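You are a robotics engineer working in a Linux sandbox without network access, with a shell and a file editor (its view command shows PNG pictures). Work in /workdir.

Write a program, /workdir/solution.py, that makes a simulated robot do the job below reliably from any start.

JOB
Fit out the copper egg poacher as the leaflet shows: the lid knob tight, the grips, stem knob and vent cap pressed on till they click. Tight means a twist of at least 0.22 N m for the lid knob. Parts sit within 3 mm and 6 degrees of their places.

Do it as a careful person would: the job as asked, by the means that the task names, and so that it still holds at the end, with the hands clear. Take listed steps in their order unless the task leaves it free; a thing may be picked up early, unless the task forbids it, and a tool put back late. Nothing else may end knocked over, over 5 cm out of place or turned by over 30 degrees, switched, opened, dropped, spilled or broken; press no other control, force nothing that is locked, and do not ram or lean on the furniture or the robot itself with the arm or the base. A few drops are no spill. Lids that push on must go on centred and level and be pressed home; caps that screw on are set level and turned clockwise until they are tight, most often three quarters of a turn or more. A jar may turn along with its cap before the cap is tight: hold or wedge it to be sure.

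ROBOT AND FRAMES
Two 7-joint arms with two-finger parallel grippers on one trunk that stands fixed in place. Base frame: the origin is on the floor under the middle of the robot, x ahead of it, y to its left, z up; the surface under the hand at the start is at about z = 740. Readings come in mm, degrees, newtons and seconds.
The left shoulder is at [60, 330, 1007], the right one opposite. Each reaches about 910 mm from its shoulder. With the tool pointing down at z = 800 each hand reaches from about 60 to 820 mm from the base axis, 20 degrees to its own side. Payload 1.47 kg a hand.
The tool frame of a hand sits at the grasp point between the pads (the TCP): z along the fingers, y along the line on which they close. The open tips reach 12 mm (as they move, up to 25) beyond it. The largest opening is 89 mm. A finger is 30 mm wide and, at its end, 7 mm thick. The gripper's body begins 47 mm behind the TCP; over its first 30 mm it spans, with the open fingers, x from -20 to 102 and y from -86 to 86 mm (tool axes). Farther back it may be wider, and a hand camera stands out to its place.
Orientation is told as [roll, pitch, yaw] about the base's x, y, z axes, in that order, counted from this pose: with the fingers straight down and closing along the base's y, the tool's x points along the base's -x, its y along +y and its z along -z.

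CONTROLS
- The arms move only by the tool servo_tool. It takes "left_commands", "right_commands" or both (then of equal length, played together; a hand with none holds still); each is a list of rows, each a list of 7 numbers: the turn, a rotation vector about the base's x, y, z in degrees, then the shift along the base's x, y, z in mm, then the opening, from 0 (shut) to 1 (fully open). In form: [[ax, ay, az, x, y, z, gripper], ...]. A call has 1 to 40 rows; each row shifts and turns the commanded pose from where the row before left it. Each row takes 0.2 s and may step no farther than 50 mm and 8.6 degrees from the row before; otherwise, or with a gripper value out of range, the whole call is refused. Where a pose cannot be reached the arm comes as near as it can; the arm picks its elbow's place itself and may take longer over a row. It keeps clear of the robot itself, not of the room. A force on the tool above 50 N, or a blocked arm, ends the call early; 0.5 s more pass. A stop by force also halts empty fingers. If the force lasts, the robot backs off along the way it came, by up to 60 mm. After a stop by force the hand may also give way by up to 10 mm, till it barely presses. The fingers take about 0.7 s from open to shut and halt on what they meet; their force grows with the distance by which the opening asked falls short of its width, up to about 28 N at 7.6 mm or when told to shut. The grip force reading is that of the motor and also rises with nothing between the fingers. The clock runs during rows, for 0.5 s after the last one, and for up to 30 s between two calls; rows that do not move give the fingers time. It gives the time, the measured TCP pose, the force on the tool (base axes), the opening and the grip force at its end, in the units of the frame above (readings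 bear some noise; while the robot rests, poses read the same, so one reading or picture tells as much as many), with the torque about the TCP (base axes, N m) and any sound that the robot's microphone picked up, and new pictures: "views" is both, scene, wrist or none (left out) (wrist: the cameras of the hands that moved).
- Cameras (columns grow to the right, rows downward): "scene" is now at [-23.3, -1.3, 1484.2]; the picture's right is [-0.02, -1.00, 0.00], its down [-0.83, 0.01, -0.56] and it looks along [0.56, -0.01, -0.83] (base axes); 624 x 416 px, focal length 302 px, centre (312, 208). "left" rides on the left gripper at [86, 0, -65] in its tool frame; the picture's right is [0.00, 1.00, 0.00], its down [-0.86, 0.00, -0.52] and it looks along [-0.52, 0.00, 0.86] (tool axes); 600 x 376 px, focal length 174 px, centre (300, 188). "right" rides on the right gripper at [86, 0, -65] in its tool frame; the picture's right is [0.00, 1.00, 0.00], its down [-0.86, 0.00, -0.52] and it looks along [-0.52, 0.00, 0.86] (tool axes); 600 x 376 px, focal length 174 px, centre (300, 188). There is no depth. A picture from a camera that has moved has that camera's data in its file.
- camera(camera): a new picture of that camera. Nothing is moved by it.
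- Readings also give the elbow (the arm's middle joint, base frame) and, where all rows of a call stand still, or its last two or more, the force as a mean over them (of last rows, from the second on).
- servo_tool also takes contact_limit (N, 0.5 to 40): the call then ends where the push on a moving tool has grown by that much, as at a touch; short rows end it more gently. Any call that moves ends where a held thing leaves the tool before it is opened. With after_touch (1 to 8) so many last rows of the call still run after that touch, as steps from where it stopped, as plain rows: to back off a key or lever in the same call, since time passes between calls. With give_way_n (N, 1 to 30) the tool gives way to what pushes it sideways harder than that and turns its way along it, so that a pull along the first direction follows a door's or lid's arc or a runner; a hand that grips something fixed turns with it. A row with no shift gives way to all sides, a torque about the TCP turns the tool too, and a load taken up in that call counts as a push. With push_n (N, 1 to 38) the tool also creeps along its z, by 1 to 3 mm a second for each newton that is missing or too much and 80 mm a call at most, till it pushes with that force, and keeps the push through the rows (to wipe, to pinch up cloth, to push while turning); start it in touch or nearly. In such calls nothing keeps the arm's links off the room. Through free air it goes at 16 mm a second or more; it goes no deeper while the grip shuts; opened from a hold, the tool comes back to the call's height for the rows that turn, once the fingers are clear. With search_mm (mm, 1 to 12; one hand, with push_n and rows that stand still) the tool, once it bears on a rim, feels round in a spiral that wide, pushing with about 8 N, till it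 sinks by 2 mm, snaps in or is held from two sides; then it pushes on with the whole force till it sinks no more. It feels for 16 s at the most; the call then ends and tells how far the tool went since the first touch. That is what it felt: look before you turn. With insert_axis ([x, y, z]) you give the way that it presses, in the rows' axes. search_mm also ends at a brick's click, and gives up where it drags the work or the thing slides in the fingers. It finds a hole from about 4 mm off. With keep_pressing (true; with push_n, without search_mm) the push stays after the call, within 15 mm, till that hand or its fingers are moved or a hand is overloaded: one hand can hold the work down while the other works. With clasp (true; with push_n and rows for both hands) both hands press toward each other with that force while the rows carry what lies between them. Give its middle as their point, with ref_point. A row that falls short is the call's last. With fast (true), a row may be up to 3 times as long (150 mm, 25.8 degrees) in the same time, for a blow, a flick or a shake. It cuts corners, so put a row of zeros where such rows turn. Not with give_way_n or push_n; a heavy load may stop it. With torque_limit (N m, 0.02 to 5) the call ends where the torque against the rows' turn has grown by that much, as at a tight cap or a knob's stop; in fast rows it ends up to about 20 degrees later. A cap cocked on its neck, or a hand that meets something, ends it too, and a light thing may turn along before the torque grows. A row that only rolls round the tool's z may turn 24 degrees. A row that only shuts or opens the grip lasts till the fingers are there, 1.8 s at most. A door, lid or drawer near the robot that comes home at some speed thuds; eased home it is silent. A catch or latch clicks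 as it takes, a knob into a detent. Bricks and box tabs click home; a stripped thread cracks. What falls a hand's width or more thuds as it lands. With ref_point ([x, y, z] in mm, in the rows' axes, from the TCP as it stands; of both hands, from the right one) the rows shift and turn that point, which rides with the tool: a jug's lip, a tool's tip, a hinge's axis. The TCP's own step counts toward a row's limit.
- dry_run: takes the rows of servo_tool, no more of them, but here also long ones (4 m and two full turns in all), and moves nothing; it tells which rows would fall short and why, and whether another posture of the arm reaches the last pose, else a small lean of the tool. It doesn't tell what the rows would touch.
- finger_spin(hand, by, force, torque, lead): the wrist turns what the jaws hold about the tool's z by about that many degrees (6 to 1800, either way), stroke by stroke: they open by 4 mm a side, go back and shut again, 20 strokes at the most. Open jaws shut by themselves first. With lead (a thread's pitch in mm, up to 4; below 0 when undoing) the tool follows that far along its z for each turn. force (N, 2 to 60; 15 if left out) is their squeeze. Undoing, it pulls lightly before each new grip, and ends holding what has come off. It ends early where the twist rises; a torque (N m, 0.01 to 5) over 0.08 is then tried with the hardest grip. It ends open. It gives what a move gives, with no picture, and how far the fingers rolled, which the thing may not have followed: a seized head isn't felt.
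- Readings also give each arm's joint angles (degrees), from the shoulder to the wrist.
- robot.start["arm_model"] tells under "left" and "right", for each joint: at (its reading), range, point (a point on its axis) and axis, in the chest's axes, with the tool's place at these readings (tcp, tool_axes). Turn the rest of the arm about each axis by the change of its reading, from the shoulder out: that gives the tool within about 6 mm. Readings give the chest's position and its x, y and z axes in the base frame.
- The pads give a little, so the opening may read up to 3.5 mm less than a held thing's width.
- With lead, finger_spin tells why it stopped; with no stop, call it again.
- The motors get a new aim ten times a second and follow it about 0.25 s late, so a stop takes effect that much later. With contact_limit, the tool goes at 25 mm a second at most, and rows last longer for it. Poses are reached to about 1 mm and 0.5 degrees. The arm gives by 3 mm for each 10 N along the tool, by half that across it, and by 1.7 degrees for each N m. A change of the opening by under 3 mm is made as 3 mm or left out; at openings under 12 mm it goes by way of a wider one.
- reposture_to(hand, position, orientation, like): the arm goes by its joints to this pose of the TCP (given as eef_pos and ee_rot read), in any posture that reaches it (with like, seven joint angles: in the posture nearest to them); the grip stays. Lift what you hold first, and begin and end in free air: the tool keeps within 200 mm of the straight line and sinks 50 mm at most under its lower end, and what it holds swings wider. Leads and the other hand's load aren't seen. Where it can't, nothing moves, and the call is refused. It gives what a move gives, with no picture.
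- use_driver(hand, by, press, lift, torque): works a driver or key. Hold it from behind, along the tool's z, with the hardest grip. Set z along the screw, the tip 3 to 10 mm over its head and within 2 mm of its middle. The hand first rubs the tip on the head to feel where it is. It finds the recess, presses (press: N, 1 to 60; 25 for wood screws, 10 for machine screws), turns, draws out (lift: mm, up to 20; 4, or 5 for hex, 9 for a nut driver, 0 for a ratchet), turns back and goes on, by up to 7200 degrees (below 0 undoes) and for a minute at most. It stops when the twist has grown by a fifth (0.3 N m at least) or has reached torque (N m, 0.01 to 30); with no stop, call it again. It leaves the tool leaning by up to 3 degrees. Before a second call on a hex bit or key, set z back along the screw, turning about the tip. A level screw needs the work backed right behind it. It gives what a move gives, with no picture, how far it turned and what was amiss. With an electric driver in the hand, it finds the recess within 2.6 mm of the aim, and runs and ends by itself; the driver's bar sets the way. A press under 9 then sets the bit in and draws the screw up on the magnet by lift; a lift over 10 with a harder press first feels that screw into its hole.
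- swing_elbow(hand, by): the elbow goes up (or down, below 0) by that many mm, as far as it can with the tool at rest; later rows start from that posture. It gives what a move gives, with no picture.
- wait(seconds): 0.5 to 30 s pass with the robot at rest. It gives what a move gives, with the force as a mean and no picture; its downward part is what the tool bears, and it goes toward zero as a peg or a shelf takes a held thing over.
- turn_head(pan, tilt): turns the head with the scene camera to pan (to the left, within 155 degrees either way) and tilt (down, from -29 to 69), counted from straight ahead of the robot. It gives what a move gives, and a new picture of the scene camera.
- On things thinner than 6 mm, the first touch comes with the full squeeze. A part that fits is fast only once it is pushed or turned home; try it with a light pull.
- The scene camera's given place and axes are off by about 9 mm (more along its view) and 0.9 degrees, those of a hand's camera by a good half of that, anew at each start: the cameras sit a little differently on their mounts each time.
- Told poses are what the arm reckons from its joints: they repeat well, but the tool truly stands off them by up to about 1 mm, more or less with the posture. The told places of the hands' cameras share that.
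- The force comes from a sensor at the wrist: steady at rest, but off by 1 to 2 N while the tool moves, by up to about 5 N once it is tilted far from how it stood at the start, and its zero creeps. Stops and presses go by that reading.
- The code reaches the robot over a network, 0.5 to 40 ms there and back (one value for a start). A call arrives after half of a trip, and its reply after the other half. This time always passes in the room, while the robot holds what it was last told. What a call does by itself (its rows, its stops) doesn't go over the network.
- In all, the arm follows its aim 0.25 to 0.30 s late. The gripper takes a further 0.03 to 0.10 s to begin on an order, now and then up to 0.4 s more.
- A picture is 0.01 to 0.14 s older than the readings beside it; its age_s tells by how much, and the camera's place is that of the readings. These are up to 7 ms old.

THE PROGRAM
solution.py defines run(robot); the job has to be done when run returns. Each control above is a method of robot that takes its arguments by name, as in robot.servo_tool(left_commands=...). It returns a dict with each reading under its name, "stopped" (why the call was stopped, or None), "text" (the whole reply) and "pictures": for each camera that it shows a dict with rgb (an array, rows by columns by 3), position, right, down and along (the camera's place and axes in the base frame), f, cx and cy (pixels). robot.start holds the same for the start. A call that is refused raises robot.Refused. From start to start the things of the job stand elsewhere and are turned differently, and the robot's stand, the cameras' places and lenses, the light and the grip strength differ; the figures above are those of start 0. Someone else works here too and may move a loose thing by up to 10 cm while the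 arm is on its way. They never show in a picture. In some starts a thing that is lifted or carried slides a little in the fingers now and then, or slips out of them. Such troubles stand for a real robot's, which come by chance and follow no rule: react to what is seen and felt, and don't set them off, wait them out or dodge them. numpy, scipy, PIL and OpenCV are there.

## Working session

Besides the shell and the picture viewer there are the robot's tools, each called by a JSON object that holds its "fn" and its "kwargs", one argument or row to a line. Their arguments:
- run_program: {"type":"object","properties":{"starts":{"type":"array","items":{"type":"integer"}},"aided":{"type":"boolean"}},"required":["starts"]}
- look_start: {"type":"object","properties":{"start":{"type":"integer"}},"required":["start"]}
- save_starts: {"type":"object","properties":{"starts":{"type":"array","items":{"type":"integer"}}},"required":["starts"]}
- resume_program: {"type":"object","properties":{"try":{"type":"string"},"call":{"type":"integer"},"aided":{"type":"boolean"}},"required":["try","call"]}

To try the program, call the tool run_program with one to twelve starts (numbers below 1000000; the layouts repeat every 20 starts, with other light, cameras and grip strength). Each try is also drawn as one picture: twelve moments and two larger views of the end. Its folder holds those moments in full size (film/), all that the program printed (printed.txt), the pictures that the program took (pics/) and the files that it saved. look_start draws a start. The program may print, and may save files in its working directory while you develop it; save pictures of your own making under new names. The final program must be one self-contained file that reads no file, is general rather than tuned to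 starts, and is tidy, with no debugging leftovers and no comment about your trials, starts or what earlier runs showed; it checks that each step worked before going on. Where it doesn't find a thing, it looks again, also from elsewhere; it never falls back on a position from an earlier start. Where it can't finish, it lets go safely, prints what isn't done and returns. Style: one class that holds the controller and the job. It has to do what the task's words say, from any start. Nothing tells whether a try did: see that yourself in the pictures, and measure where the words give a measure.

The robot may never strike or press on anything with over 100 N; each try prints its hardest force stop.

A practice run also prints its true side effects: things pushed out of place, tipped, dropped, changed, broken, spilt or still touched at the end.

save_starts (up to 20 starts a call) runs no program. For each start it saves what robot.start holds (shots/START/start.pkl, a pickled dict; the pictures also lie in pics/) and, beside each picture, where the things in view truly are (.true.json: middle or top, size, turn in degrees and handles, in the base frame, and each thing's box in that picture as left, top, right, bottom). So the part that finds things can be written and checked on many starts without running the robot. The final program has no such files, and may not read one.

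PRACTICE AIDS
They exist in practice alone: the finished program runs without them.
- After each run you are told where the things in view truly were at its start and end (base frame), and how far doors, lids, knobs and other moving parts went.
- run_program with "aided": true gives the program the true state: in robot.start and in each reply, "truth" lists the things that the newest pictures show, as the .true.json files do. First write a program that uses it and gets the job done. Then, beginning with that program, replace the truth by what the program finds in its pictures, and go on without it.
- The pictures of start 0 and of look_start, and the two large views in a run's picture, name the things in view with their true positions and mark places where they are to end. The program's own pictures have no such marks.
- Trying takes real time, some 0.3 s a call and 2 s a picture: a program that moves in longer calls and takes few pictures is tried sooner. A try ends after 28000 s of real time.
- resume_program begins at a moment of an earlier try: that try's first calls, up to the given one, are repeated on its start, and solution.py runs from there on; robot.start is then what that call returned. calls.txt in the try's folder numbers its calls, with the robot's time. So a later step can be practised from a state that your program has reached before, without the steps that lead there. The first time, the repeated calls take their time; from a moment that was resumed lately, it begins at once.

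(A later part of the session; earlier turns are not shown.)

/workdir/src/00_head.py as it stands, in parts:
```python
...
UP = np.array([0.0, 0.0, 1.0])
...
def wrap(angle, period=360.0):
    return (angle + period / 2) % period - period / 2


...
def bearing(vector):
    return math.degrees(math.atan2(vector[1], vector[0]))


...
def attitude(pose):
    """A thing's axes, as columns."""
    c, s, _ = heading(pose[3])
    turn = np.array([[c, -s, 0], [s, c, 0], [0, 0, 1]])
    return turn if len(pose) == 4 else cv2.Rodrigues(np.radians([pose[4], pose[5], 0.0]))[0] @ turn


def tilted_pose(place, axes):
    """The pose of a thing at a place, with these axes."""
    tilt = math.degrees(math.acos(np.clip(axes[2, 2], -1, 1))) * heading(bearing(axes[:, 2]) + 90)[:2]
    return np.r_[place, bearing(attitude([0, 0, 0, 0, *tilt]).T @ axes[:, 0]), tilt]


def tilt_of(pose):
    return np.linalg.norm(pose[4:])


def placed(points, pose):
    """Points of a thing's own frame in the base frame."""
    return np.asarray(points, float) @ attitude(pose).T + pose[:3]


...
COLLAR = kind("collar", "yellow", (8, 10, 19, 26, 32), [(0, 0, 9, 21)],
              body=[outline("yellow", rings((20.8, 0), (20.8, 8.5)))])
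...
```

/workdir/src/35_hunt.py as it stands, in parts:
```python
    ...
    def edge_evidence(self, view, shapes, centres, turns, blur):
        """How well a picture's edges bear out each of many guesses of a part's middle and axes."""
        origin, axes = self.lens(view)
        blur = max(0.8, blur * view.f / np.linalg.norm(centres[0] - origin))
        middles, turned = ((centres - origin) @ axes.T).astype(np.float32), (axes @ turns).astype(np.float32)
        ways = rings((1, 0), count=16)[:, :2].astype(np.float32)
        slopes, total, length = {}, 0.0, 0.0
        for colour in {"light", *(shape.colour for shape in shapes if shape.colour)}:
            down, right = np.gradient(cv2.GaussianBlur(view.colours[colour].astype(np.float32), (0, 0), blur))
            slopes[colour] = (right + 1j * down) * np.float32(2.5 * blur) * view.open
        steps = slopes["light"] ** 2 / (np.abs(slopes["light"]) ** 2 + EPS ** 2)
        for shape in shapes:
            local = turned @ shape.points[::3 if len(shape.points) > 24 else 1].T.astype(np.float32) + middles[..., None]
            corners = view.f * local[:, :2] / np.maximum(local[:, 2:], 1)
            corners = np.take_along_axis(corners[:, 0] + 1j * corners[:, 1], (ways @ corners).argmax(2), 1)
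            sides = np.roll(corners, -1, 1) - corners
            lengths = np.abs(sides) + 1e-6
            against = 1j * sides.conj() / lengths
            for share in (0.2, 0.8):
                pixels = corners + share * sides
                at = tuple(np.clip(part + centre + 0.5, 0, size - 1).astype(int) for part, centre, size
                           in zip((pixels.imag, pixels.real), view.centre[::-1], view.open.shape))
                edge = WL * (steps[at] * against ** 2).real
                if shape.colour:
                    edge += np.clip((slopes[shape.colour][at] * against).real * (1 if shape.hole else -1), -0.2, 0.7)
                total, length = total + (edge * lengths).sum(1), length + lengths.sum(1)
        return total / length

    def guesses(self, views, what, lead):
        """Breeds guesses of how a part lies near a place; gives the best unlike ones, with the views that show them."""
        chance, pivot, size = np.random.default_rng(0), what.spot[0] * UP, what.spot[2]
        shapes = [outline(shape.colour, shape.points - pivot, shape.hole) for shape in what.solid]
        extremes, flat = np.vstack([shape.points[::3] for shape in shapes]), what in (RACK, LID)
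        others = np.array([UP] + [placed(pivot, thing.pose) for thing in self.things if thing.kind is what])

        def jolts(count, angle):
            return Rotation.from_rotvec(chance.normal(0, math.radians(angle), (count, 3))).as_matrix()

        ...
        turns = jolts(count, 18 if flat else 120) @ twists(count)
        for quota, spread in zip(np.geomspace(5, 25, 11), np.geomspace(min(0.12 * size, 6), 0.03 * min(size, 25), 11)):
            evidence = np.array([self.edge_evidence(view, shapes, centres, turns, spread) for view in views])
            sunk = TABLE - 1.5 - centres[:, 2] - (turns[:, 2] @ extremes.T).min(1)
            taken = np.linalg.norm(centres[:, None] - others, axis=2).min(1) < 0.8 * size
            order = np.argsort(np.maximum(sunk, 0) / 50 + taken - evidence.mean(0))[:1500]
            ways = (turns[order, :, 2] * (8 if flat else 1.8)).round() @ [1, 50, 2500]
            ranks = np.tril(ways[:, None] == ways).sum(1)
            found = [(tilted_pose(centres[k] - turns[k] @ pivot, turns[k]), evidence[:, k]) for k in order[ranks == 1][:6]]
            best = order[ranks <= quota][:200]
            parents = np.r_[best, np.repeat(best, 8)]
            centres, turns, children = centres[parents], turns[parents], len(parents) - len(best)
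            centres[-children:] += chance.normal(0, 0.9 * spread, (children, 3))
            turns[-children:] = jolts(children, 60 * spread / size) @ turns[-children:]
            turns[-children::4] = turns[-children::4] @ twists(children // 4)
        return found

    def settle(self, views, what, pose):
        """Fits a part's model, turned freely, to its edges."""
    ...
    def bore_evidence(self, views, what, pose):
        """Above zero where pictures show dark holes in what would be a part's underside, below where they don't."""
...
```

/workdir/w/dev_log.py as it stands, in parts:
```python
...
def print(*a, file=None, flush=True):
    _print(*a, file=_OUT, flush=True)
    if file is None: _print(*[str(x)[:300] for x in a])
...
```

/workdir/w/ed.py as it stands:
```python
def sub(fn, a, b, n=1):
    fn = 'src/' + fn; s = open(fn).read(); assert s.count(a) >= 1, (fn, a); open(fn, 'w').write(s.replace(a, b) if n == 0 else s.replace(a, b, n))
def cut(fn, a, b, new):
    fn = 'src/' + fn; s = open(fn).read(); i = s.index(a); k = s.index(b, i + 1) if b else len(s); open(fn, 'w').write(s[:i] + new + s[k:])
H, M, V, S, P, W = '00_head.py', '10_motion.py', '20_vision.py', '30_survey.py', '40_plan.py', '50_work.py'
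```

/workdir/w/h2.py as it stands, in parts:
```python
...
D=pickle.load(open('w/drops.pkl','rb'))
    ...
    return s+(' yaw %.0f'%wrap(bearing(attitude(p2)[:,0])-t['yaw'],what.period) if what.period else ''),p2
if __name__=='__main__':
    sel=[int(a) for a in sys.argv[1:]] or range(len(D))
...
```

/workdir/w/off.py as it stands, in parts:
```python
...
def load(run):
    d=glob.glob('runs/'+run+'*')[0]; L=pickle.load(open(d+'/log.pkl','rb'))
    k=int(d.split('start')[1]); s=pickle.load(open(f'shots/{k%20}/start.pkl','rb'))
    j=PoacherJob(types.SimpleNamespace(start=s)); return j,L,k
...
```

```bash
cd /workdir && export OMP_NUM_THREADS=1 OPENBLAS_NUM_THREADS=1 && python3 - <<'E'
exec(open('w/ed.py').read())
U='35_hunt.py'
sub(U,'EPS ** 2','0.08 ** 2'); sub(U,'WL *','0.35 *')
sub(U,'''            found = [(tilted_pose(centres[k] - turns[k] @ pivot, turns[k]), evidence[:, k]) for k in order[ranks == 1][:6]]
''','''            found = [(tilted_pose(centres[k] - turns[k] @ pivot, turns[k]), evidence[:, k])
                     for k in order[ranks == 1][:6]]
''')
sub(U,'gives the best unlike ones, with the views that show them.','gives the best unlike ones, with each view\'s evidence.')
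s=open('src/'+U).read()+'''
    def identify(self, views, what, lead):
        """The pose of a part that lies any way near a place, and the share of its outline that bears it out."""
        found = []
        for pose, evidence in self.guesses(views, what, lead):
            showing = [view for view, share in zip(views, evidence) if share >= 0.4 * evidence.max()] or views
            found.append((*self.settle(showing, what, pose), evidence.mean(), showing))
        pose, score, evidence, showing = max(found, key=lambda each: each[1] + 2 * each[2])
        flipped = tilted_pose(placed(what.solid[0].points[:, 2].max() * UP, pose), attitude(pose) * [-1, 1, -1])
        if (self.bore_evidence(showing, what, flipped) > self.bore_evidence(showing, what, pose)
                or what is COLLAR and tilt_of(pose) > 90):
            pose = self.settle(showing, what, flipped)[0]
        self.dbg = evidence, len(showing), self.bore_evidence(showing, what, pose), self.bore_evidence(showing, what, tilted_pose(placed(what.solid[0].points[:, 2].max() * UP, pose), attitude(pose) * [-1, 1, -1]))
        return pose, score
'''
open('src/'+U,'w').write(s)
s=open('w/h2.py').read()
a=s.index("    c=[]"); b=s.index("if __name__")
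s=s[:a]+'''    p2,sc=j.identify(views,what,lead)
    s+='%s t%3.0f sc %.2f '%(np.round(placed([0,0,t['size'][2]/2],p2)-t['centre'],1),tilt_of(p2),sc)+'ev %.2f v%d bore %.2f %.2f'%j.dbg
    return s+(' yaw %.0f'%wrap(bearing(attitude(p2)[:,0])-t['yaw'],what.period) if what.period else ''),p2
'''+s[b:]
open('w/h2.py','w').write(s)
E
C=$(python3 -c "
import pickle; D=pickle.load(open('w/drops.pkl','rb')); print(*sorted([n for n,d in enumerate(D) if d[2]!='egg cup'],key=lambda n:D[n][2]))"); time python3 w/h2.py $C
```

```text
20 collar    t  0 z744 [ 0.3 -0.3 -0.7] t  4 sc 0.83 ev 0.36 v2 bore 0.00 0.00
23 collar    t  0 z744 [ 1.2 -0.   0.9] t  1 sc 0.59 ev 0.27 v2 bore 0.00 0.00
26 collar    t  0 z744 [-0.2  0.3 -0.6] t  1 sc 0.84 ev 0.76 v4 bore 0.00 0.00
29 collar    t180 z744 [ 0.4  0.8 -1.2] t  3 sc 0.82 ev 0.33 v2 bore 0.00 0.00
31 lid       t  0 z762 [ 0.3  0.1 -0.5] t  1 sc 0.82 ev 0.68 v4 bore 0.00 0.00 yaw -0
36 lid       t 11 z827 [0.2 1.2 1.4] t 10 sc 0.73 ev 0.67 v4 bore 0.00 0.00 yaw -1
40 lid       t 26 z796 [ 0.3 -0.   0.4] t 26 sc 0.75 ev 0.67 v4 bore 0.00 0.00 yaw -1
45 lid       t 33 z804 [-1.2 -0.4  0.1] t 33 sc 0.61 ev 0.59 v4 bore 0.00 0.00 yaw 0
51 lid       t  0 z762 [0.7 0.2 0.8] t  0 sc 0.86 ev 0.65 v4 bore 0.00 0.00 yaw -0
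53 lid       t 33 z803 [-0.  -0.5  0.2] t 33 sc 0.65 ev 0.60 v4 bore 0.00 0.00 yaw -1
57 lid       t 19 z788 [-0.5 -0.   0. ] t 19 sc 0.82 ev 0.73 v4 bore 0.00 0.00 yaw 0
61 lid       t 31 z801 [-0.1  0.2 -0.1] t 31 sc 0.63 ev 0.60 v4 bore 0.00 0.00 yaw 0
64 lid       t 26 z796 [ 1.1 -0.8  0.6] t 26 sc 0.78 ev 0.69 v4 bore 0.00 0.00 yaw 0
66 lid       t 28 z797 [-0.  -0.4  1.6] t 28 sc 0.72 ev 0.67 v4 bore 0.00 0.00 yaw -0
69 lid       t 19 z788 [-0.3 -0.1  0.1] t 19 sc 0.86 ev 0.68 v4 bore 0.00 0.00 yaw -0
 6 lid knob  t  0 z753 [-0.9 -0.1  0.1] t  2 sc 0.89 ev 0.58 v4 bore 0.00 0.00
12 lid knob  t180 z753 [ 1.6 -1.3  0.7] t178 sc 0.84 ev 0.52 v4 bore 0.00 0.00
19 lid knob  t  0 z753 [ 0.7 -0.6 -1.3] t  1 sc 0.83 ev 0.50 v4 bore 0.00 0.00
21 lid knob  t180 z753 [ 0.1 -0.4  0.4] t179 sc 0.96 ev 0.55 v4 bore 0.00 0.00
24 lid knob  t 70 z756 [ 0.3 -0.2 -0.3] t 73 sc 0.83 ev 0.62 v4 bore 0.00 0.00
27 lid knob  t 66 z755 [-0.5  1.4 -0. ] t 65 sc 0.92 ev 0.53 v4 bore 0.00 0.00
56 rack      t 24 z806 [-1.2  0.3 -0.1] t 25 sc 0.78 ev 0.31 v4 bore 0.00 0.00 yaw 0
60 rack      t 20 z779 [0.2 0.8 0. ] t 21 sc 0.74 ev 0.68 v4 bore 0.00 0.00 yaw -0
 1 side grip t  0 z747 [ 0.2 -0.4  0.3] t  0 sc 1.00 ev 0.77 v4 bore 0.00 -1.07 yaw 0
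 7 side grip t  0 z747 [-0.2  0.1 -0.2] t  2 sc 0.92 ev 0.81 v4 bore 0.00 -1.69 yaw -1
13 side grip t  0 z747 [ 0.2 -0.4  0.8] t  3 sc 0.85 ev 0.76 v4 bore 0.00 -1.30 yaw -0
35 side grip t  0 z747 [0.1 0.7 1.2] t  0 sc 1.00 ev 0.88 v4 bore 0.00 -1.41 yaw 0
37 side grip t180 z747 [0.2 0.2 0.8] t180 sc 0.97 ev 0.81 v4 bore 2.46 0.00 yaw -0
38 side grip t  0 z747 [-0.   0.3  0.3] t  2 sc 0.90 ev 0.75 v4 bore 0.00 -1.62 yaw -0
44 side grip t  0 z747 [-0.2 -0.6  0.6] t  1 sc 0.89 ev 0.75 v4 bore 0.00 -1.27 yaw -0
49 side grip t 90 z772 [-4.   1.3  1.6] t 90 sc 0.36 ev 0.32 v3 bore 0.00 -0.13 yaw -8
54 side grip t160 z757 [-0.8  0.1 -0.6] t156 sc 0.74 ev 0.55 v4 bore 1.54 0.00 yaw -1
58 side grip t180 z747 [0.  0.6 0.6] t177 sc 0.89 ev 0.72 v4 bore 2.03 0.00 yaw -0
 0 stem knob t 85 z750 [-1.1 -2.3 -1.4] t 94 sc 0.81 ev 0.77 v4 bore -0.02 -0.01
 2 stem knob t 85 z750 [-0.9 -0.7  2.4] t 86 sc 0.89 ev 0.41 v2 bore 0.00 -0.05
 8 stem knob t180 z747 [ 2.  -0.7 -0.4] t179 sc 0.62 ev 0.29 v2 bore 0.08 0.00
14 stem knob t  0 z747 [ 0.6 -0.3  0.5] t  3 sc 0.80 ev 0.73 v4 bore 0.00 -0.60
32 stem knob t  0 z751 [ 2.1  0.8 -3.1] t103 sc 0.22 ev 0.19 v2 bore 0.04 0.00
39 stem knob t  0 z751 [ 1.8 -0.1 -0.4] t  3 sc 0.82 ev 0.64 v4 bore 0.00 -0.53
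41 stem knob t 90 z754 [ 2.5  0.7 -3.5] t 86 sc 0.59 ev 0.26 v1 bore 0.00 0.00
46 stem knob t 85 z754 [-0.3  1.1  0.8] t 99 sc 0.36 ev 0.21 v2 bore 0.07 0.00
55 stem knob t  0 z751 [ 0.7  0.3 -0.5] t  1 sc 0.90 ev 0.68 v4 bore 0.00 -0.67
59 stem knob t180 z751 [-1.4 -0.1  0.4] t174 sc 0.87 ev 0.50 v3 bore 0.95 0.00
 5 vent cap  t  0 z747 [-0.9  0.2 -0.3] t  2 sc 1.00 ev 0.97 v4 bore 0.00 -0.47
11 vent cap  t 86 z747 [ 1.6 -2.1  0.6] t 94 sc 0.82 ev 0.95 v4 bore 0.23 0.11
18 vent cap  t  0 z747 [ 0.3 -0.3 -0.7] t  1 sc 1.00 ev 1.00 v4 bore 0.00 -0.47
22 vent cap  t  0 z747 
25 vent cap  t 90 z747 [ 2.8  0.6 -0. ] t 92 sc 0.99 ev 0.96 v4 bore 0.17 0.14
28 vent cap  t  0 z747 [-0.3  0.8 -0.5] t  2 sc 0.95 ev 0.84 v4 bore 0.00 -0.18
real	1m14.117s
user	2m19.636s
sys	0m5.869s
```

```bash
cd /workdir && wc -l src/*.py && cat src/00_head.py src/10_motion.py
```

```text
  243 src/00_head.py
  284 src/10_motion.py
  195 src/20_vision.py
  274 src/30_survey.py
  144 src/35_hunt.py
  163 src/40_plan.py
  271 src/50_work.py
 1574 total
"""Fits out the copper egg poacher as its leaflet shows.

Lengths are in mm and angles in degrees, in the robot's base frame.  A thing's
pose is (x, y, z of its underside, yaw); that of a part that doesn't stand on
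the table goes on with its tilt, as a rotation vector about x and y.
"""
import itertools
import math
from types import SimpleNamespace as Record

import cv2
import numpy as np
from scipy.ndimage import gaussian_filter1d, map_coordinates
from scipy.spatial.transform import Rotation

SIDES = {"left": 1, "right": -1}
TABLE = 740.0
FULL_OPEN = 88.8
UP = np.array([0.0, 0.0, 1.0])
FINGERS_DOWN = np.diag([-1.0, 1.0, -1.0])


def wrap(angle, period=360.0):
    return (angle + period / 2) % period - period / 2


def heading(angle):
    return np.array([math.cos(math.radians(angle)), math.sin(math.radians(angle)), 0.0])


def bearing(vector):
    return math.degrees(math.atan2(vector[1], vector[0]))


def apart(a, b):
    return math.hypot(a[0] - b[0], a[1] - b[1])


def tool_axes(yaw, pitch=0.0, roll=0.0):
    return Rotation.from_euler("xyz", [roll, pitch, yaw], degrees=True).as_matrix() @ FINGERS_DOWN


def attitude(pose):
    """A thing's axes, as columns."""
    c, s, _ = heading(pose[3])
    turn = np.array([[c, -s, 0], [s, c, 0], [0, 0, 1]])
    return turn if len(pose) == 4 else cv2.Rodrigues(np.radians([pose[4], pose[5], 0.0]))[0] @ turn


def tilted_pose(place, axes):
    """The pose of a thing at a place, with these axes."""
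    tilt = math.degrees(math.acos(np.clip(axes[2, 2], -1, 1))) * heading(bearing(axes[:, 2]) + 90)[:2]
    return np.r_[place, bearing(attitude([0, 0, 0, 0, *tilt]).T @ axes[:, 0]), tilt]


def tilt_of(pose):
    return np.linalg.norm(pose[4:])


def placed(points, pose):
    """Points of a thing's own frame in the base frame."""
    return np.asarray(points, float) @ attitude(pose).T + pose[:3]


def within(frame, local):
    """A pose that is given in a thing's own frame, in the base frame."""
    return np.r_[placed(local[:3], frame), frame[3] + local[3]]


def relative(frame, pose):
    return within([0, 0, 0, -frame[3]], pose - [*frame[:3], 0])


def without(things, *others):
    return [thing for thing in things if not any(thing is other for other in others)]


def top_of(thing):
    return thing.pose[:3] + thing.kind.posts[:, 2].max() * UP


def fingertip(opening):
    """How far the fingertips reach beyond the TCP: the linkage swings them forward as it shuts."""
    return math.sqrt(55 ** 2 - (opening / 2 - 9) ** 2) - 30


def hand_outline(opening):
    """Points on the outside of a hand, in its tool frame."""
    tip, half = fingertip(opening), opening / 2
    finger = [(0, 0), (0, 7), (15, 7), (16, 13), (30, 13), (38, 21), (47, 31), (56, 41), (75, 41)]
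    points = [(x, side * (half + out), tip - back)
              for side in (-1, 1) for back, out in finger for x in (-16, 0, 16)]
    points += [(x, y, -47) for x in (-20, 10, 40, 70, 102) for y in (-46, -15, 15, 46)]
    points += [(x, y, z) for x in (-42, 30, 106) for y in (-50, 0, 50) for z in (-80, -130)]
    points += [(*50 * heading(a)[:2], z) for a in range(0, 360, 45) for z in (-190, -260)]
    return np.array(points, float)


def ramp(values, zero, one):
    return np.clip((values - zero) / (one - zero), 0.0, 1.0)


def best_change(misfits, damping, scale, swell=0.5):
    """The change of some values that brings most misfits (in pixels) near zero, and the misfits then.

    Blur makes all edges look a little farther out or in, which is allowed for up to swell.
    """
    now = misfits(np.zeros(len(damping)))
    slopes = np.array([misfits(step) - now for step in 0.01 * np.eye(len(damping))]).T / 0.01
    left, bias = now, 0.0
    for width in scale * np.array([8, 4, 3, 2, 1.5, 1, 1, 1, 1, 1]):
        weights = 1 / (1 + (left / width) ** 2)
        weighted = slopes.T * weights
        change = np.linalg.solve(weighted @ slopes + np.diag(np.square(damping)), -weighted @ (now - bias))
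        bias = np.clip(np.average(now + slopes @ change, weights=weights), -swell, swell)
        left = now + slopes @ change - bias
    return change, left


def rings(*circles, at=(0.0, 0.0), count=72):
    """Points on level circles, each given by its radius and height."""
    a = np.linspace(0, 2 * math.pi, count, endpoint=False)
    return np.vstack([np.c_[at[0] + r * np.cos(a), at[1] + r * np.sin(a), np.full(count, z)] for r, z in circles])


def rounded(radius, top, bevel):
    """The circles of a cylinder's rounded upper edge."""
    return [(radius - bevel * (1 - math.cos(a)), top - bevel * (1 - math.sin(a))) for a in np.radians([0, 30, 60, 90])]


def box(xs, ys, zs):
    return np.array([(x, y, z) for x in xs for y in ys for z in zs], float)


def outline(colour, points, hole=False):
    """A convex piece of a thing whose edge shows in a picture where that colour ends."""
    return Record(colour=colour, points=points, hole=hole)


def kind(name, colour, spot, posts, body=(), marks=(), signs=(), solid=None, bores=(), period=0, count=1):
    """What a sort of thing looks like.

    spot: a height, and the radii of a ring of its colour and of a ring around it.
    posts: upright cylinders (x, y, top, radius) that cover it.
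    body, marks: its outlines that don't, and that do, show how it is turned.
    signs: a colour, points where it should be strong and points where it should be weak.
    solid: its outlines from all sides, where those above only hold from above.
    bores: the holes (x, y) in its underside, where nothing else tells that from its top.
    """
    return Record(name=name, colour=colour, spot=spot, posts=np.array(posts, float), body=list(body),
                  marks=list(marks), signs=signs, solid=solid or [*body, *marks], bores=bores, period=period,
                  count=count)


LUG, LUG_TOP, VENT = 112.0, 54.0, 42.0
HOLES = [48.2 * heading(a) for a in (45, 135, 225, 315)]
GRIP_SHAPE = np.vstack([rings((3, 0.3), (4.9, 4.5), *rounded(4.9, 12.3, 1.8), at=(x, y), count=12)
                        for x in (-8.8, 8.8) for y in (-22.8, 22.8)])
LEAFLET = Record(width=420.0, top=262.0, depth=195.0, lean=math.radians(30), margin=5.0)
SHEET = np.array([(z * math.tan(LEAFLET.lean), side * LEAFLET.width / 2, z)
                  for side, z in ((-1, 0), (1, 0), (1, LEAFLET.top), (-1, LEAFLET.top))])

PAN = kind("pan", "grey", (66, 0, 86, 98, 107),
           [(0, 0, 66, 93)] + [(x, y, 69, 19) for x in (-LUG, LUG) for y in (-15, 15)],
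           body=[outline("grey", rings((91.45, 66), (91.45, 64.6)))],
           marks=[outline("grey", box((86.3 * s, 121.9 * s), (-23.6, 23.6), (53, 53.7))) for s in (-1, 1)],
           signs=("grey", box((-118, -108, 108, 118), range(-21, 22, 6), [54]),
                  box((-112, 112), (-36, -28, 28, 36), [54])), period=180)
GRIP = kind("side grip", "black", (12, 0, 12, 35, 42), [(0, y, 15, 18) for y in (-14, 0, 14)],
            marks=[outline("black", GRIP_SHAPE)],
            signs=("black", box((-10, 0, 10), (-25, -19, 19, 25), [10]), box((-20, 20), (-20, -10, 10, 20), [10])),
            bores=[(0, -15), (0, 15)], period=180, count=2)
RACK = kind("rack", "grey", (2, 0, 80, 88, 98), [(0, 0, 2, 84), (0, 0, 24, 7)],
            body=[outline("grey", rings((83.6, 1), (83.6, 2)))],
            marks=[outline("grey", rings((24.6, 1), at=hole, count=48), hole=True) for hole in HOLES],
            signs=("grey", np.vstack([rings((28, 2), at=hole, count=12) for hole in HOLES]),
                   np.vstack([rings((21, 2), at=hole, count=12) for hole in HOLES])), period=90)
STEM_KNOB = kind("stem knob", "blue", (9, 0, 8, 15, 21), [(0, 0, 14, 10)],
                 body=[outline("blue", rings((10, 0), *rounded(10, 14, 3)))], bores=[(0, 0)])
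CUP = kind("egg cup", "grey", (24, 0, 26, 33, 40), [(0, 0, 26, 28), (25, 0, 42, 8)],
           body=[outline("grey", rings((28.1, 24.8), (28.1, 25.6)))],
           marks=[outline("light", box((23.5, 26.5), (-7, 7), [42]))],
           signs=("light", box([25], range(-6, 7, 2), [42]), box([25], range(-6, 7, 2), (27, 30))),
           solid=[outline("cream", rings((28.1, 24), (28.1, 25.6))), outline("cream", rings((18.2, 0.5), (23.6, 24))),
                  outline(None, rings((21.7, 25.6))), outline(None, box((23.5, 26.5), (-7, 7), (25.6, 41.5)))],
           period=360, count=4)
LID = kind("lid", "copper", (12, 15, 75, 97, 106),
           [(0, 0, 10, 92), (0, 0, 18, 75), (0, 0, 24, 50), (0, 0, 44, 7), (VENT, 0, 31, 4)],
           body=[outline("grey", rings((91.5, 8.1))), outline("copper", rings((82.4, 8.8)))],
           marks=[outline("steel", rings((3, 22), (3, 30.5), at=(VENT, 0), count=24))],
           signs=("steel", rings((1.5, 30), (1, 26), at=(VENT, 0), count=6), rings((9, 24), at=(VENT, 0), count=12)),
           period=360)
COLLAR = kind("collar", "yellow", (8, 10, 19, 26, 32), [(0, 0, 9, 21)],
              body=[outline("yellow", rings((20.8, 0), (20.8, 8.5)))])
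LID_KNOB = kind("lid knob", "black", (20, 0, 15, 25, 32), [(0, 0, 26, 17)],
                body=[outline("black", rings((11.5, 0), (16.9, 14.2), *rounded(16.9, 25.3, 2.7)))],
                solid=[outline("black", rings((10, 9), (16.9, 14.2), *rounded(16.9, 25.3, 2.7))),
                       outline("black", rings((11.5, 0), (9.5, 9)))])
VENT_CAP = kind("vent cap", "red", (9, 0, 6, 13, 19), [(0, 0, 14, 8)],
                body=[outline("red", rings((7.4, 0), *rounded(7.4, 13.7, 2.7)))], bores=[(0, 0)])
KINDS = (PAN, LID, RACK, CUP, GRIP, LID_KNOB, COLLAR, STEM_KNOB, VENT_CAP)


def hold(width, tips, turn=None, out=0.0):
    """A way to hold a standing part.

    tips: the height of the fingertips on it.
    turn: of the hand against the part, or None for any.
    out: how far along the part's x the fingers are from its middle.
    """
    return Record(width=width, tips=tips, turn=turn, point=np.array([out, 0.0, tips]))


def step(what, base, places, holds, entry, rest, fixing=None, seated=None):
    """A step of the leaflet.

    places: where the parts go, in the frame of the base that takes them.
    holds: ways to hold the part; it is fitted in the first, the others only serve to shift it.
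    entry, rest: how far above its place it first can touch anything, and where a light push leaves it.
    seated: its outlines that show once it is in place.
    """
    return Record(kind=what, base=base, places=np.array(places, float), holds=holds, entry=entry, rest=rest,
                  fixing=fixing, seated=seated or what.body + what.marks)


STEPS = (
    step(GRIP, PAN, [(LUG, 0, LUG_TOP, 0), (-LUG, 0, LUG_TOP, 0)], [hold(56.2, 2, 0), hold(28, 2, 90)], 9, 0.8, "press"),
    step(RACK, PAN, [(0, 0, 42, 0)], [hold(12.9, 4)], 26, 0,
         seated=[outline(None, rings((24.6, 2), at=hole, count=48)) for hole in HOLES]),
    step(STEM_KNOB, RACK, [(0, 0, 16, 0)], [hold(19.5, 2.3)], 9, 1.1, "press"),
    step(CUP, RACK, [(*hole[:2], -21.4, bearing(hole)) for hole in HOLES],
         [hold(14, 29, 0, out=18), hold(55.5, 19)], 48, 0,
         seated=[outline("light", rings((28.1, 25.6))), *CUP.marks]),
    step(LID, PAN, [(0, 0, 60, 0), (0, 0, 60, 180)], [hold(14, 25)], 14, 0, seated=LID.body[1:] + LID.marks),
    step(COLLAR, LID, [(0, 0, 23.8, 0)], [hold(41.7, 2)], 21, 0),
    step(LID_KNOB, LID, [(0, 0, 33, 0)], [hold(33.5, 10)], 11, 3.8, "screw"),
    step(VENT_CAP, LID, [(VENT, 0, 24.3, 0)], [hold(14.6, 2)], 8, 1.2, "press"),
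)
STEP_OF = {each.kind.name: each for each in STEPS}
TIGHT, PITCH = 0.29, 1.1
NEAREST, FARTHEST = 245.0, 685.0


class PoacherJob:
    """The controller of the robot and the job."""

    def __init__(self, robot):
        self.robot = robot
        self.now = robot.start
        self.arms = {hand: self.read_arm(hand) for hand in SIDES}
        self.aim = {hand: self.tcp(hand) for hand in SIDES}
        self.opening = {hand: FULL_OPEN for hand in SIDES}
        self.parking = {hand: self.posture(hand, self.arms[hand].point[0] + [240, 70 * side, 70], 120 * side)
                        for hand, side in SIDES.items()}
        self.mounts = {camera: np.zeros(6) for camera in ("scene", *SIDES)}
        self.things = []
        self.table = self.leaflet = self.fallen = None
        self.table_colour = {}
        self.held = {hand: None for hand in SIDES}

    # ------------------------------------------------------------------ readings

    def tcp(self, hand):
        return np.array(self.now[hand + "_eef_pos"], float)

    def yaw(self, hand):
        return self.now[hand + "_ee_rot"][2]

    def axes(self, hand):
        roll, pitch, yaw = self.now[hand + "_ee_rot"]
        return tool_axes(yaw, pitch, roll)

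    def width(self, hand):
        return self.now[hand + "_grip_width"]

    def push(self, hand):
        return self.now[hand + "_wrist_force"][2]

    def twist(self, hand):
        return self.now[hand + "_torque"][2]

    def joints(self, hand):
        return np.array(self.now[hand + "_joint angles"], float)

    # ---------------------------------------------------------------- kinematics

    def read_arm(self, hand):
        model = self.robot.start["arm_model"][hand]
        chest = np.array(self.robot.start["chest position"])
        axis = np.array(model["axis"])
        axis /= np.linalg.norm(axis, axis=1)[:, None]
        return Record(at=np.array(model["at"]), axis=axis, point=np.array(model["point"]) + chest,
                      cross=np.array([np.cross(np.eye(3), a) for a in axis]), range=np.array(model["range"]),
                      tcp=np.array(model["tcp"]) + chest, tool=np.array(model["tool_axes"]).T)

    def forward(self, hand, joints):
        """The TCP, the tool's axes, and a point and the axis of each joint."""
        arm = self.arms[hand]
        turn, shift, points, axes = np.eye(3), np.zeros(3), [], []
        for axis, point, cross, angle in zip(arm.axis, arm.point, arm.cross, np.radians(joints - arm.at)):
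            points.append(turn @ point + shift)
            axes.append(turn @ axis)
            step = np.eye(3) + math.sin(angle) * cross + (1 - math.cos(angle)) * cross @ cross
            shift = shift + turn @ (point - step @ point)
            turn = turn @ step
        return turn @ arm.tcp + shift, turn @ arm.tool, np.array(points), np.array(axes)

    def posture(self, hand, place, yaw, pitch=0.0, roll_limit=162.0):
        """Joint angles for a pose with the elbow straight up, or None if it isn't well within reach."""
        arm, side, goal = self.arms[hand], SIDES[hand], tool_axes(yaw, pitch)
        azimuth = bearing(place - arm.point[0])
        joints = np.array([-side * azimuth, 0, 0, 130, 0, 45, wrap(side * (yaw - azimuth) - 180)])
        moving = [0, 1, 3, 4, 5, 6]
        for _ in range(25):
            tcp, tool, points, axes = self.forward(hand, joints)
            error = np.r_[place - tcp, 150 * np.cross(tool.T, goal.T).sum(0)]
            if np.abs(error).max() < 0.03:
                joints[6] = wrap(joints[6])
                within = np.all((joints >= arm.range[:, 0]) & (joints <= arm.range[:, 1]))
                return joints if within and 38 <= joints[3] <= 177 and abs(joints[6]) <= roll_limit else None
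            jacobian = np.radians(np.vstack([np.cross(axes, tcp - points).T, 300 * axes.T]))[:, moving]
            step = np.linalg.solve(jacobian.T @ jacobian + 1e-3 * np.eye(6), jacobian.T @ error)
            joints[moving] += step * min(1.0, 25 / np.abs(step).max())
        return None

    # ----------------------------------------------------------------- clearance

    def links(self, hand, joints):
        """Spheres (x, y, z, radius) that cover an arm from its foot to its hand."""
        tcp, tool, points, _ = self.forward(hand, joints)
        foot = np.r_[points[0][:2], TABLE]
        chain = [(foot, points[0], 70), (points[0], points[3], 75), (points[3], points[5], 60),
                 (points[6], tcp + tool @ [25, 0, -50], 90)]
        return np.array([np.r_[a + share * (b - a), radius]
                         for a, b, radius in chain for share in np.linspace(0, 1, 6)])

    def posts(self, skip=()):
        """Upright cylinders (x, y, top, radius) that cover the things on the table."""
        return np.vstack([[0, 0, 0, 0]] + [np.c_[placed(thing.kind.posts[:, :3], thing.pose), thing.kind.posts[:, 3]]
                                           for thing in without(self.things, *skip)])

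    def room(self, points, skip=()):
        """How far each point is from the leaflet and from the things on the table."""
        posts = self.posts(skip)
        offset = points[:, None] - posts[:, :3]
        gaps = np.maximum(np.hypot(offset[..., 0], offset[..., 1]) - posts[:, 3], offset[..., 2]).min(1)
        if self.leaflet is not None:
            offset = points - self.leaflet[:3]
            behind, across = offset @ heading(self.leaflet[3]), offset @ heading(self.leaflet[3] + 90)
            before = offset[:, 2] * math.sin(LEAFLET.lean) - behind * math.cos(LEAFLET.lean)
            outside = [np.abs(across) - LEAFLET.width / 2, offset[:, 2] - LEAFLET.top, before, behind - LEAFLET.depth]
            gaps = np.minimum(gaps, np.max(outside, 0) - LEAFLET.margin)
        return gaps

    def clearance(self, hand, joints, opening=None, skip=()):
        """The least gap between an arm, with what it holds, and everything else.

        With an opening it tells of a planned pose, for which the other arm will be parked.
        """
        tcp, tool, _, _ = self.forward(hand, joints)
        points = hand_outline(self.width(hand) if opening is None else opening)
        load = self.held[hand]
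        if load is not None:
            points, skip = np.vstack([points, load.outline]), (*skip, load.thing)
        points = tcp + points @ tool.T
        own = self.links(hand, joints)
        other = next(self.links(name, self.joints(name) if opening is None else self.parking[name])
                     for name in SIDES if name != hand)
        spheres = np.vstack([own[:6], other])
        to_arms = np.linalg.norm(points[:, None] - spheres[:, :3], axis=2) - spheres[:, 3]
        between = np.linalg.norm(own[6:18, None, :3] - other[:, :3], axis=2) - own[6:18, 3:] - other[:, 3]
        forearm = self.room(own[12:18, :3], skip) - own[12:18, 3]
        return min(self.room(points, skip).min(), to_arms.min(), between.min(), forearm.min())

    # -------------------------------------------------------------------- motion

    def note(self, hand, reply, aim=None):
        """Takes in the reply to a move, and whether the hand still has what it held."""
        self.now = reply
        self.aim[hand] = self.tcp(hand) if aim is None or reply["stopped"] else aim
        load = self.held[hand]
        if load is not None:
            load.clicked |= any(line.startswith("heard") and ("snap" in line or "click" in line)
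                                for line in reply["text"].splitlines())
            if self.width(hand) < load.width - 4 or "left the tool" in (reply["stopped"] or ""):
                self.lose(hand)
        return reply["stopped"]

    def lose(self, hand):
        part = self.held[hand].thing
        self.held[hand] = None
        self.things = without(self.things, part)
        self.fallen = Record(kind=part.kind, hand=hand, near=self.tcp(hand))
        raise RuntimeError(f"the {part.kind.name} slipped out of the {hand} hand")

    def play(self, hand, moves, **options):
        """Plays rows of a shift and a turn about the vertical; tells why the hand stopped, if it did."""
        grip = min(1.0, self.opening[hand] / FULL_OPEN)
        rows = [[0.0, 0.0, turn, x, y, z, grip] for x, y, z, turn in moves.tolist()]
        reply = self.robot.servo_tool(**{hand + "_commands": rows}, **options)
        return self.note(hand, reply, None if "push_n" in options else self.aim[hand] + moves[:, :3].sum(0))

    def servo(self, hand, shift=(0, 0, 0), turn=0.0, stride=15.0, pace=8.0, rest=0, **options):
        """Shifts and turns a hand in even rows, which some rows at rest may follow."""
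        count = min(40 - rest, max(1, math.ceil(np.linalg.norm(shift) / stride), math.ceil(abs(turn) / pace)))
        return self.play(hand, np.array([np.r_[shift, turn] / count] * count + [np.zeros(4)] * rest), **options)

    def feel_to(self, hand, place):
        """Goes slowly to a place, and stops at the first light touch."""
        shift = place - self.aim[hand]
        return self.servo(hand, shift, stride=max(1.0, np.linalg.norm(shift) / 24), contact_limit=3.5)

    def set_opening(self, hand, opening):
        if opening != self.opening[hand]:
            self.opening[hand] = opening
            self.servo(hand)

    def swing(self, hand, joints):
        """Goes to a posture by the joints."""
        tcp, tool, _, _ = self.forward(hand, joints)
        orientation = Rotation.from_matrix(tool @ FINGERS_DOWN).as_euler("xyz", degrees=True)
        reply = self.robot.reposture_to(hand=hand, position=tcp.tolist(), orientation=orientation.tolist(),
                                        like=joints.tolist())
        if self.note(hand, reply, tcp):
            raise RuntimeError(f"the {hand} arm was stopped: {reply['stopped']}")

    def way_is_clear(self, hand, stations):
        """Whether the arm keeps its distance all along a chain of postures."""
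        first, last = (self.clearance(hand, stations[i]) for i in (0, -1))
        start, goal = (self.forward(hand, stations[i])[0] for i in (0, -1))
        for a, b in zip(stations, stations[1:]):
            length = np.linalg.norm(self.forward(hand, a)[0] - self.forward(hand, b)[0])
            for share in np.linspace(0, 1, 3 + int(length / 25 + abs(a[6] - b[6]) / 15))[1:]:
                joints = a + share * (b - a)
                tcp = self.forward(hand, joints)[0]
                needed = min(18.0, first - 2 + apart(tcp, start) / 4, last - 2 + apart(tcp, goal) / 4)
                if self.clearance(hand, joints) < needed or tcp[2] < min(start[2], goal[2]) - 10:
                    return False
        return True

    def travel(self, hand, place, yaw, pitch=0.0):
        """Goes through free air to a pose, by the lowest way that is clear."""
        goal = self.posture(hand, place, yaw, pitch, roll_limit=172)
        if goal is None:
            raise RuntimeError(f"the {hand} hand can't reach {np.round(place)}")
        here, start, shoulder = self.tcp(hand), self.joints(hand), self.arms[hand].point[0]

        def station(over, height, like, reach):
            """The posture at a height over a point, drawn within the arm's reach."""
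            azimuth = bearing(over - shoulder)
            spot = shoulder + np.clip(apart(over, shoulder), 230, reach) * heading(azimuth)
            joints = self.posture(hand, np.r_[spot[:2], height], azimuth + 180)
            return None if joints is None else np.r_[joints[:6], like[6]]

        def routes():
            yield []
            for height in (820, 850, 880, 910, 940, 980, 1080):
                for reach in (720, 660, 560, 430):
                    rise = station(here, max(height, here[2]), start, reach)
                    fall = station(place, max(height, place[2]), goal, reach)
                    yield from ([rise], [fall], [rise, fall])

        for route in routes():
            if all(joints is not None for joints in route) and self.way_is_clear(hand, [start, *route, goal]):
                for joints in route:
                    if np.abs(joints - self.joints(hand)).max() > 1 and np.abs(joints - goal).max() > 1:
                        self.swing(hand, joints)
                self.swing(hand, goal)
                return
        raise RuntimeError(f"there is no clear way for the {hand} hand")

    def skim(self, hand, path, pitch):
        """The lowest heights at which a hand and its load pass safely over everything along a path."""
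        load = self.held[hand]
        shape = np.vstack([np.pad(hand_outline(load.width), ((0, 0), (0, 1))), load.discs])
        posts, heights = self.posts([load.thing]), []
        for pose in path:
            points = shape[:, :3] @ tool_axes(pose[3], pitch).T
            gaps = np.linalg.norm(points[:, None, :2] + pose[:2] - posts[:, :2], axis=2) - shape[:, 3:] - posts[:, 3]
            tops = np.where(gaps < 20, posts[:, 2], TABLE).max(1)
            heights.append((tops - points[:, 2]).max() + 12)
        heights[-1] = max(heights[-1], path[-1, 2])
        along = np.r_[0, np.cumsum(np.linalg.norm(np.diff(path, axis=0) * [1, 1, 0, 1], axis=1))]
        return (np.array(heights) - np.maximum(np.abs(along - along[:, None]) - 15, 0)).max(1)

    def carry(self, hand, place, yaw, pitch=0.0):
        """Takes a part to a place in one sweep, and keeps it low on the way."""
        start, shoulder = np.r_[self.aim[hand], self.yaw(hand)], self.arms[hand].point[0]
        goal = self.posture(hand, place, yaw, pitch, roll_limit=172)
        if goal is None:
            raise RuntimeError(f"the {hand} hand can't reach {np.round(place)}")
        azimuth, shares = bearing(start[:3] - shoulder), np.linspace(0, 1, 31)
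        sweep = wrap(bearing(place - shoulder) - azimuth)
        turn = sweep + SIDES[hand] * (goal[6] - self.joints(hand)[6])
        end = np.r_[place, start[3] + turn + wrap(yaw - start[3] - turn)]
        radii = np.linspace(apart(start, shoulder), apart(end, shoulder), len(shares))
        ways = []
        for bend in (0, 50, -50, 100, 170):
            path = np.linspace(start, end, len(shares))
            bent = np.clip(radii - bend * np.sin(math.pi * shares), min(NEAREST, radii.min()), max(FARTHEST, radii.max()))
            path[:, :2] = [(shoulder + radius * heading(azimuth + share * sweep))[:2] for radius, share in zip(bent, shares)]
            path[:, 2] = self.skim(hand, path, pitch)
            rows = np.maximum(np.linalg.norm(np.diff(path[:, :3], axis=0), axis=1) / 40, np.abs(np.diff(path[:, 3])) / 8)
            ways.append((rows @ (path[1:, 2] - start[2] + 20), path, np.r_[0, np.cumsum(rows + 1e-6)]))
        for _, path, clock in sorted(ways, key=lambda way: way[0]):
            postures = [self.posture(hand, pose[:3], pose[3], pitch, roll_limit=173) for pose in path]
            if all(joints is not None and self.clearance(hand, joints) > 6 for joints in postures[1:-1]):
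                ticks = np.linspace(0, clock[-1], math.ceil(clock[-1]) + 1)
                rise, fall = (np.linspace(a, b, math.ceil(abs(a[2] - b[2]) / 40) + 1)
                              for a, b in ((start, path[0]), (path[-1], end)))
                moves = np.diff([*rise, *np.transpose([np.interp(ticks, clock, part) for part in path.T]), *fall], axis=0)
                for first in range(0, len(moves), 40):
                    if self.play(hand, moves[first:first + 40]):
                        raise RuntimeError(f"the {hand} arm was stopped: {self.now['stopped']}")
                return
        self.servo(hand, 30 * UP)
        self.travel(hand, place, yaw, pitch)

    def park(self, hand):
        """Takes an arm out of the way of the other one and of the head camera."""
        place = self.forward(hand, self.parking[hand])[0]
        if np.linalg.norm(self.tcp(hand) - place) > 20:
            self.travel(hand, place, 120 * SIDES[hand])

    def make_way_for(self, hand):
        self.park("left" if hand == "right" else "right")
```

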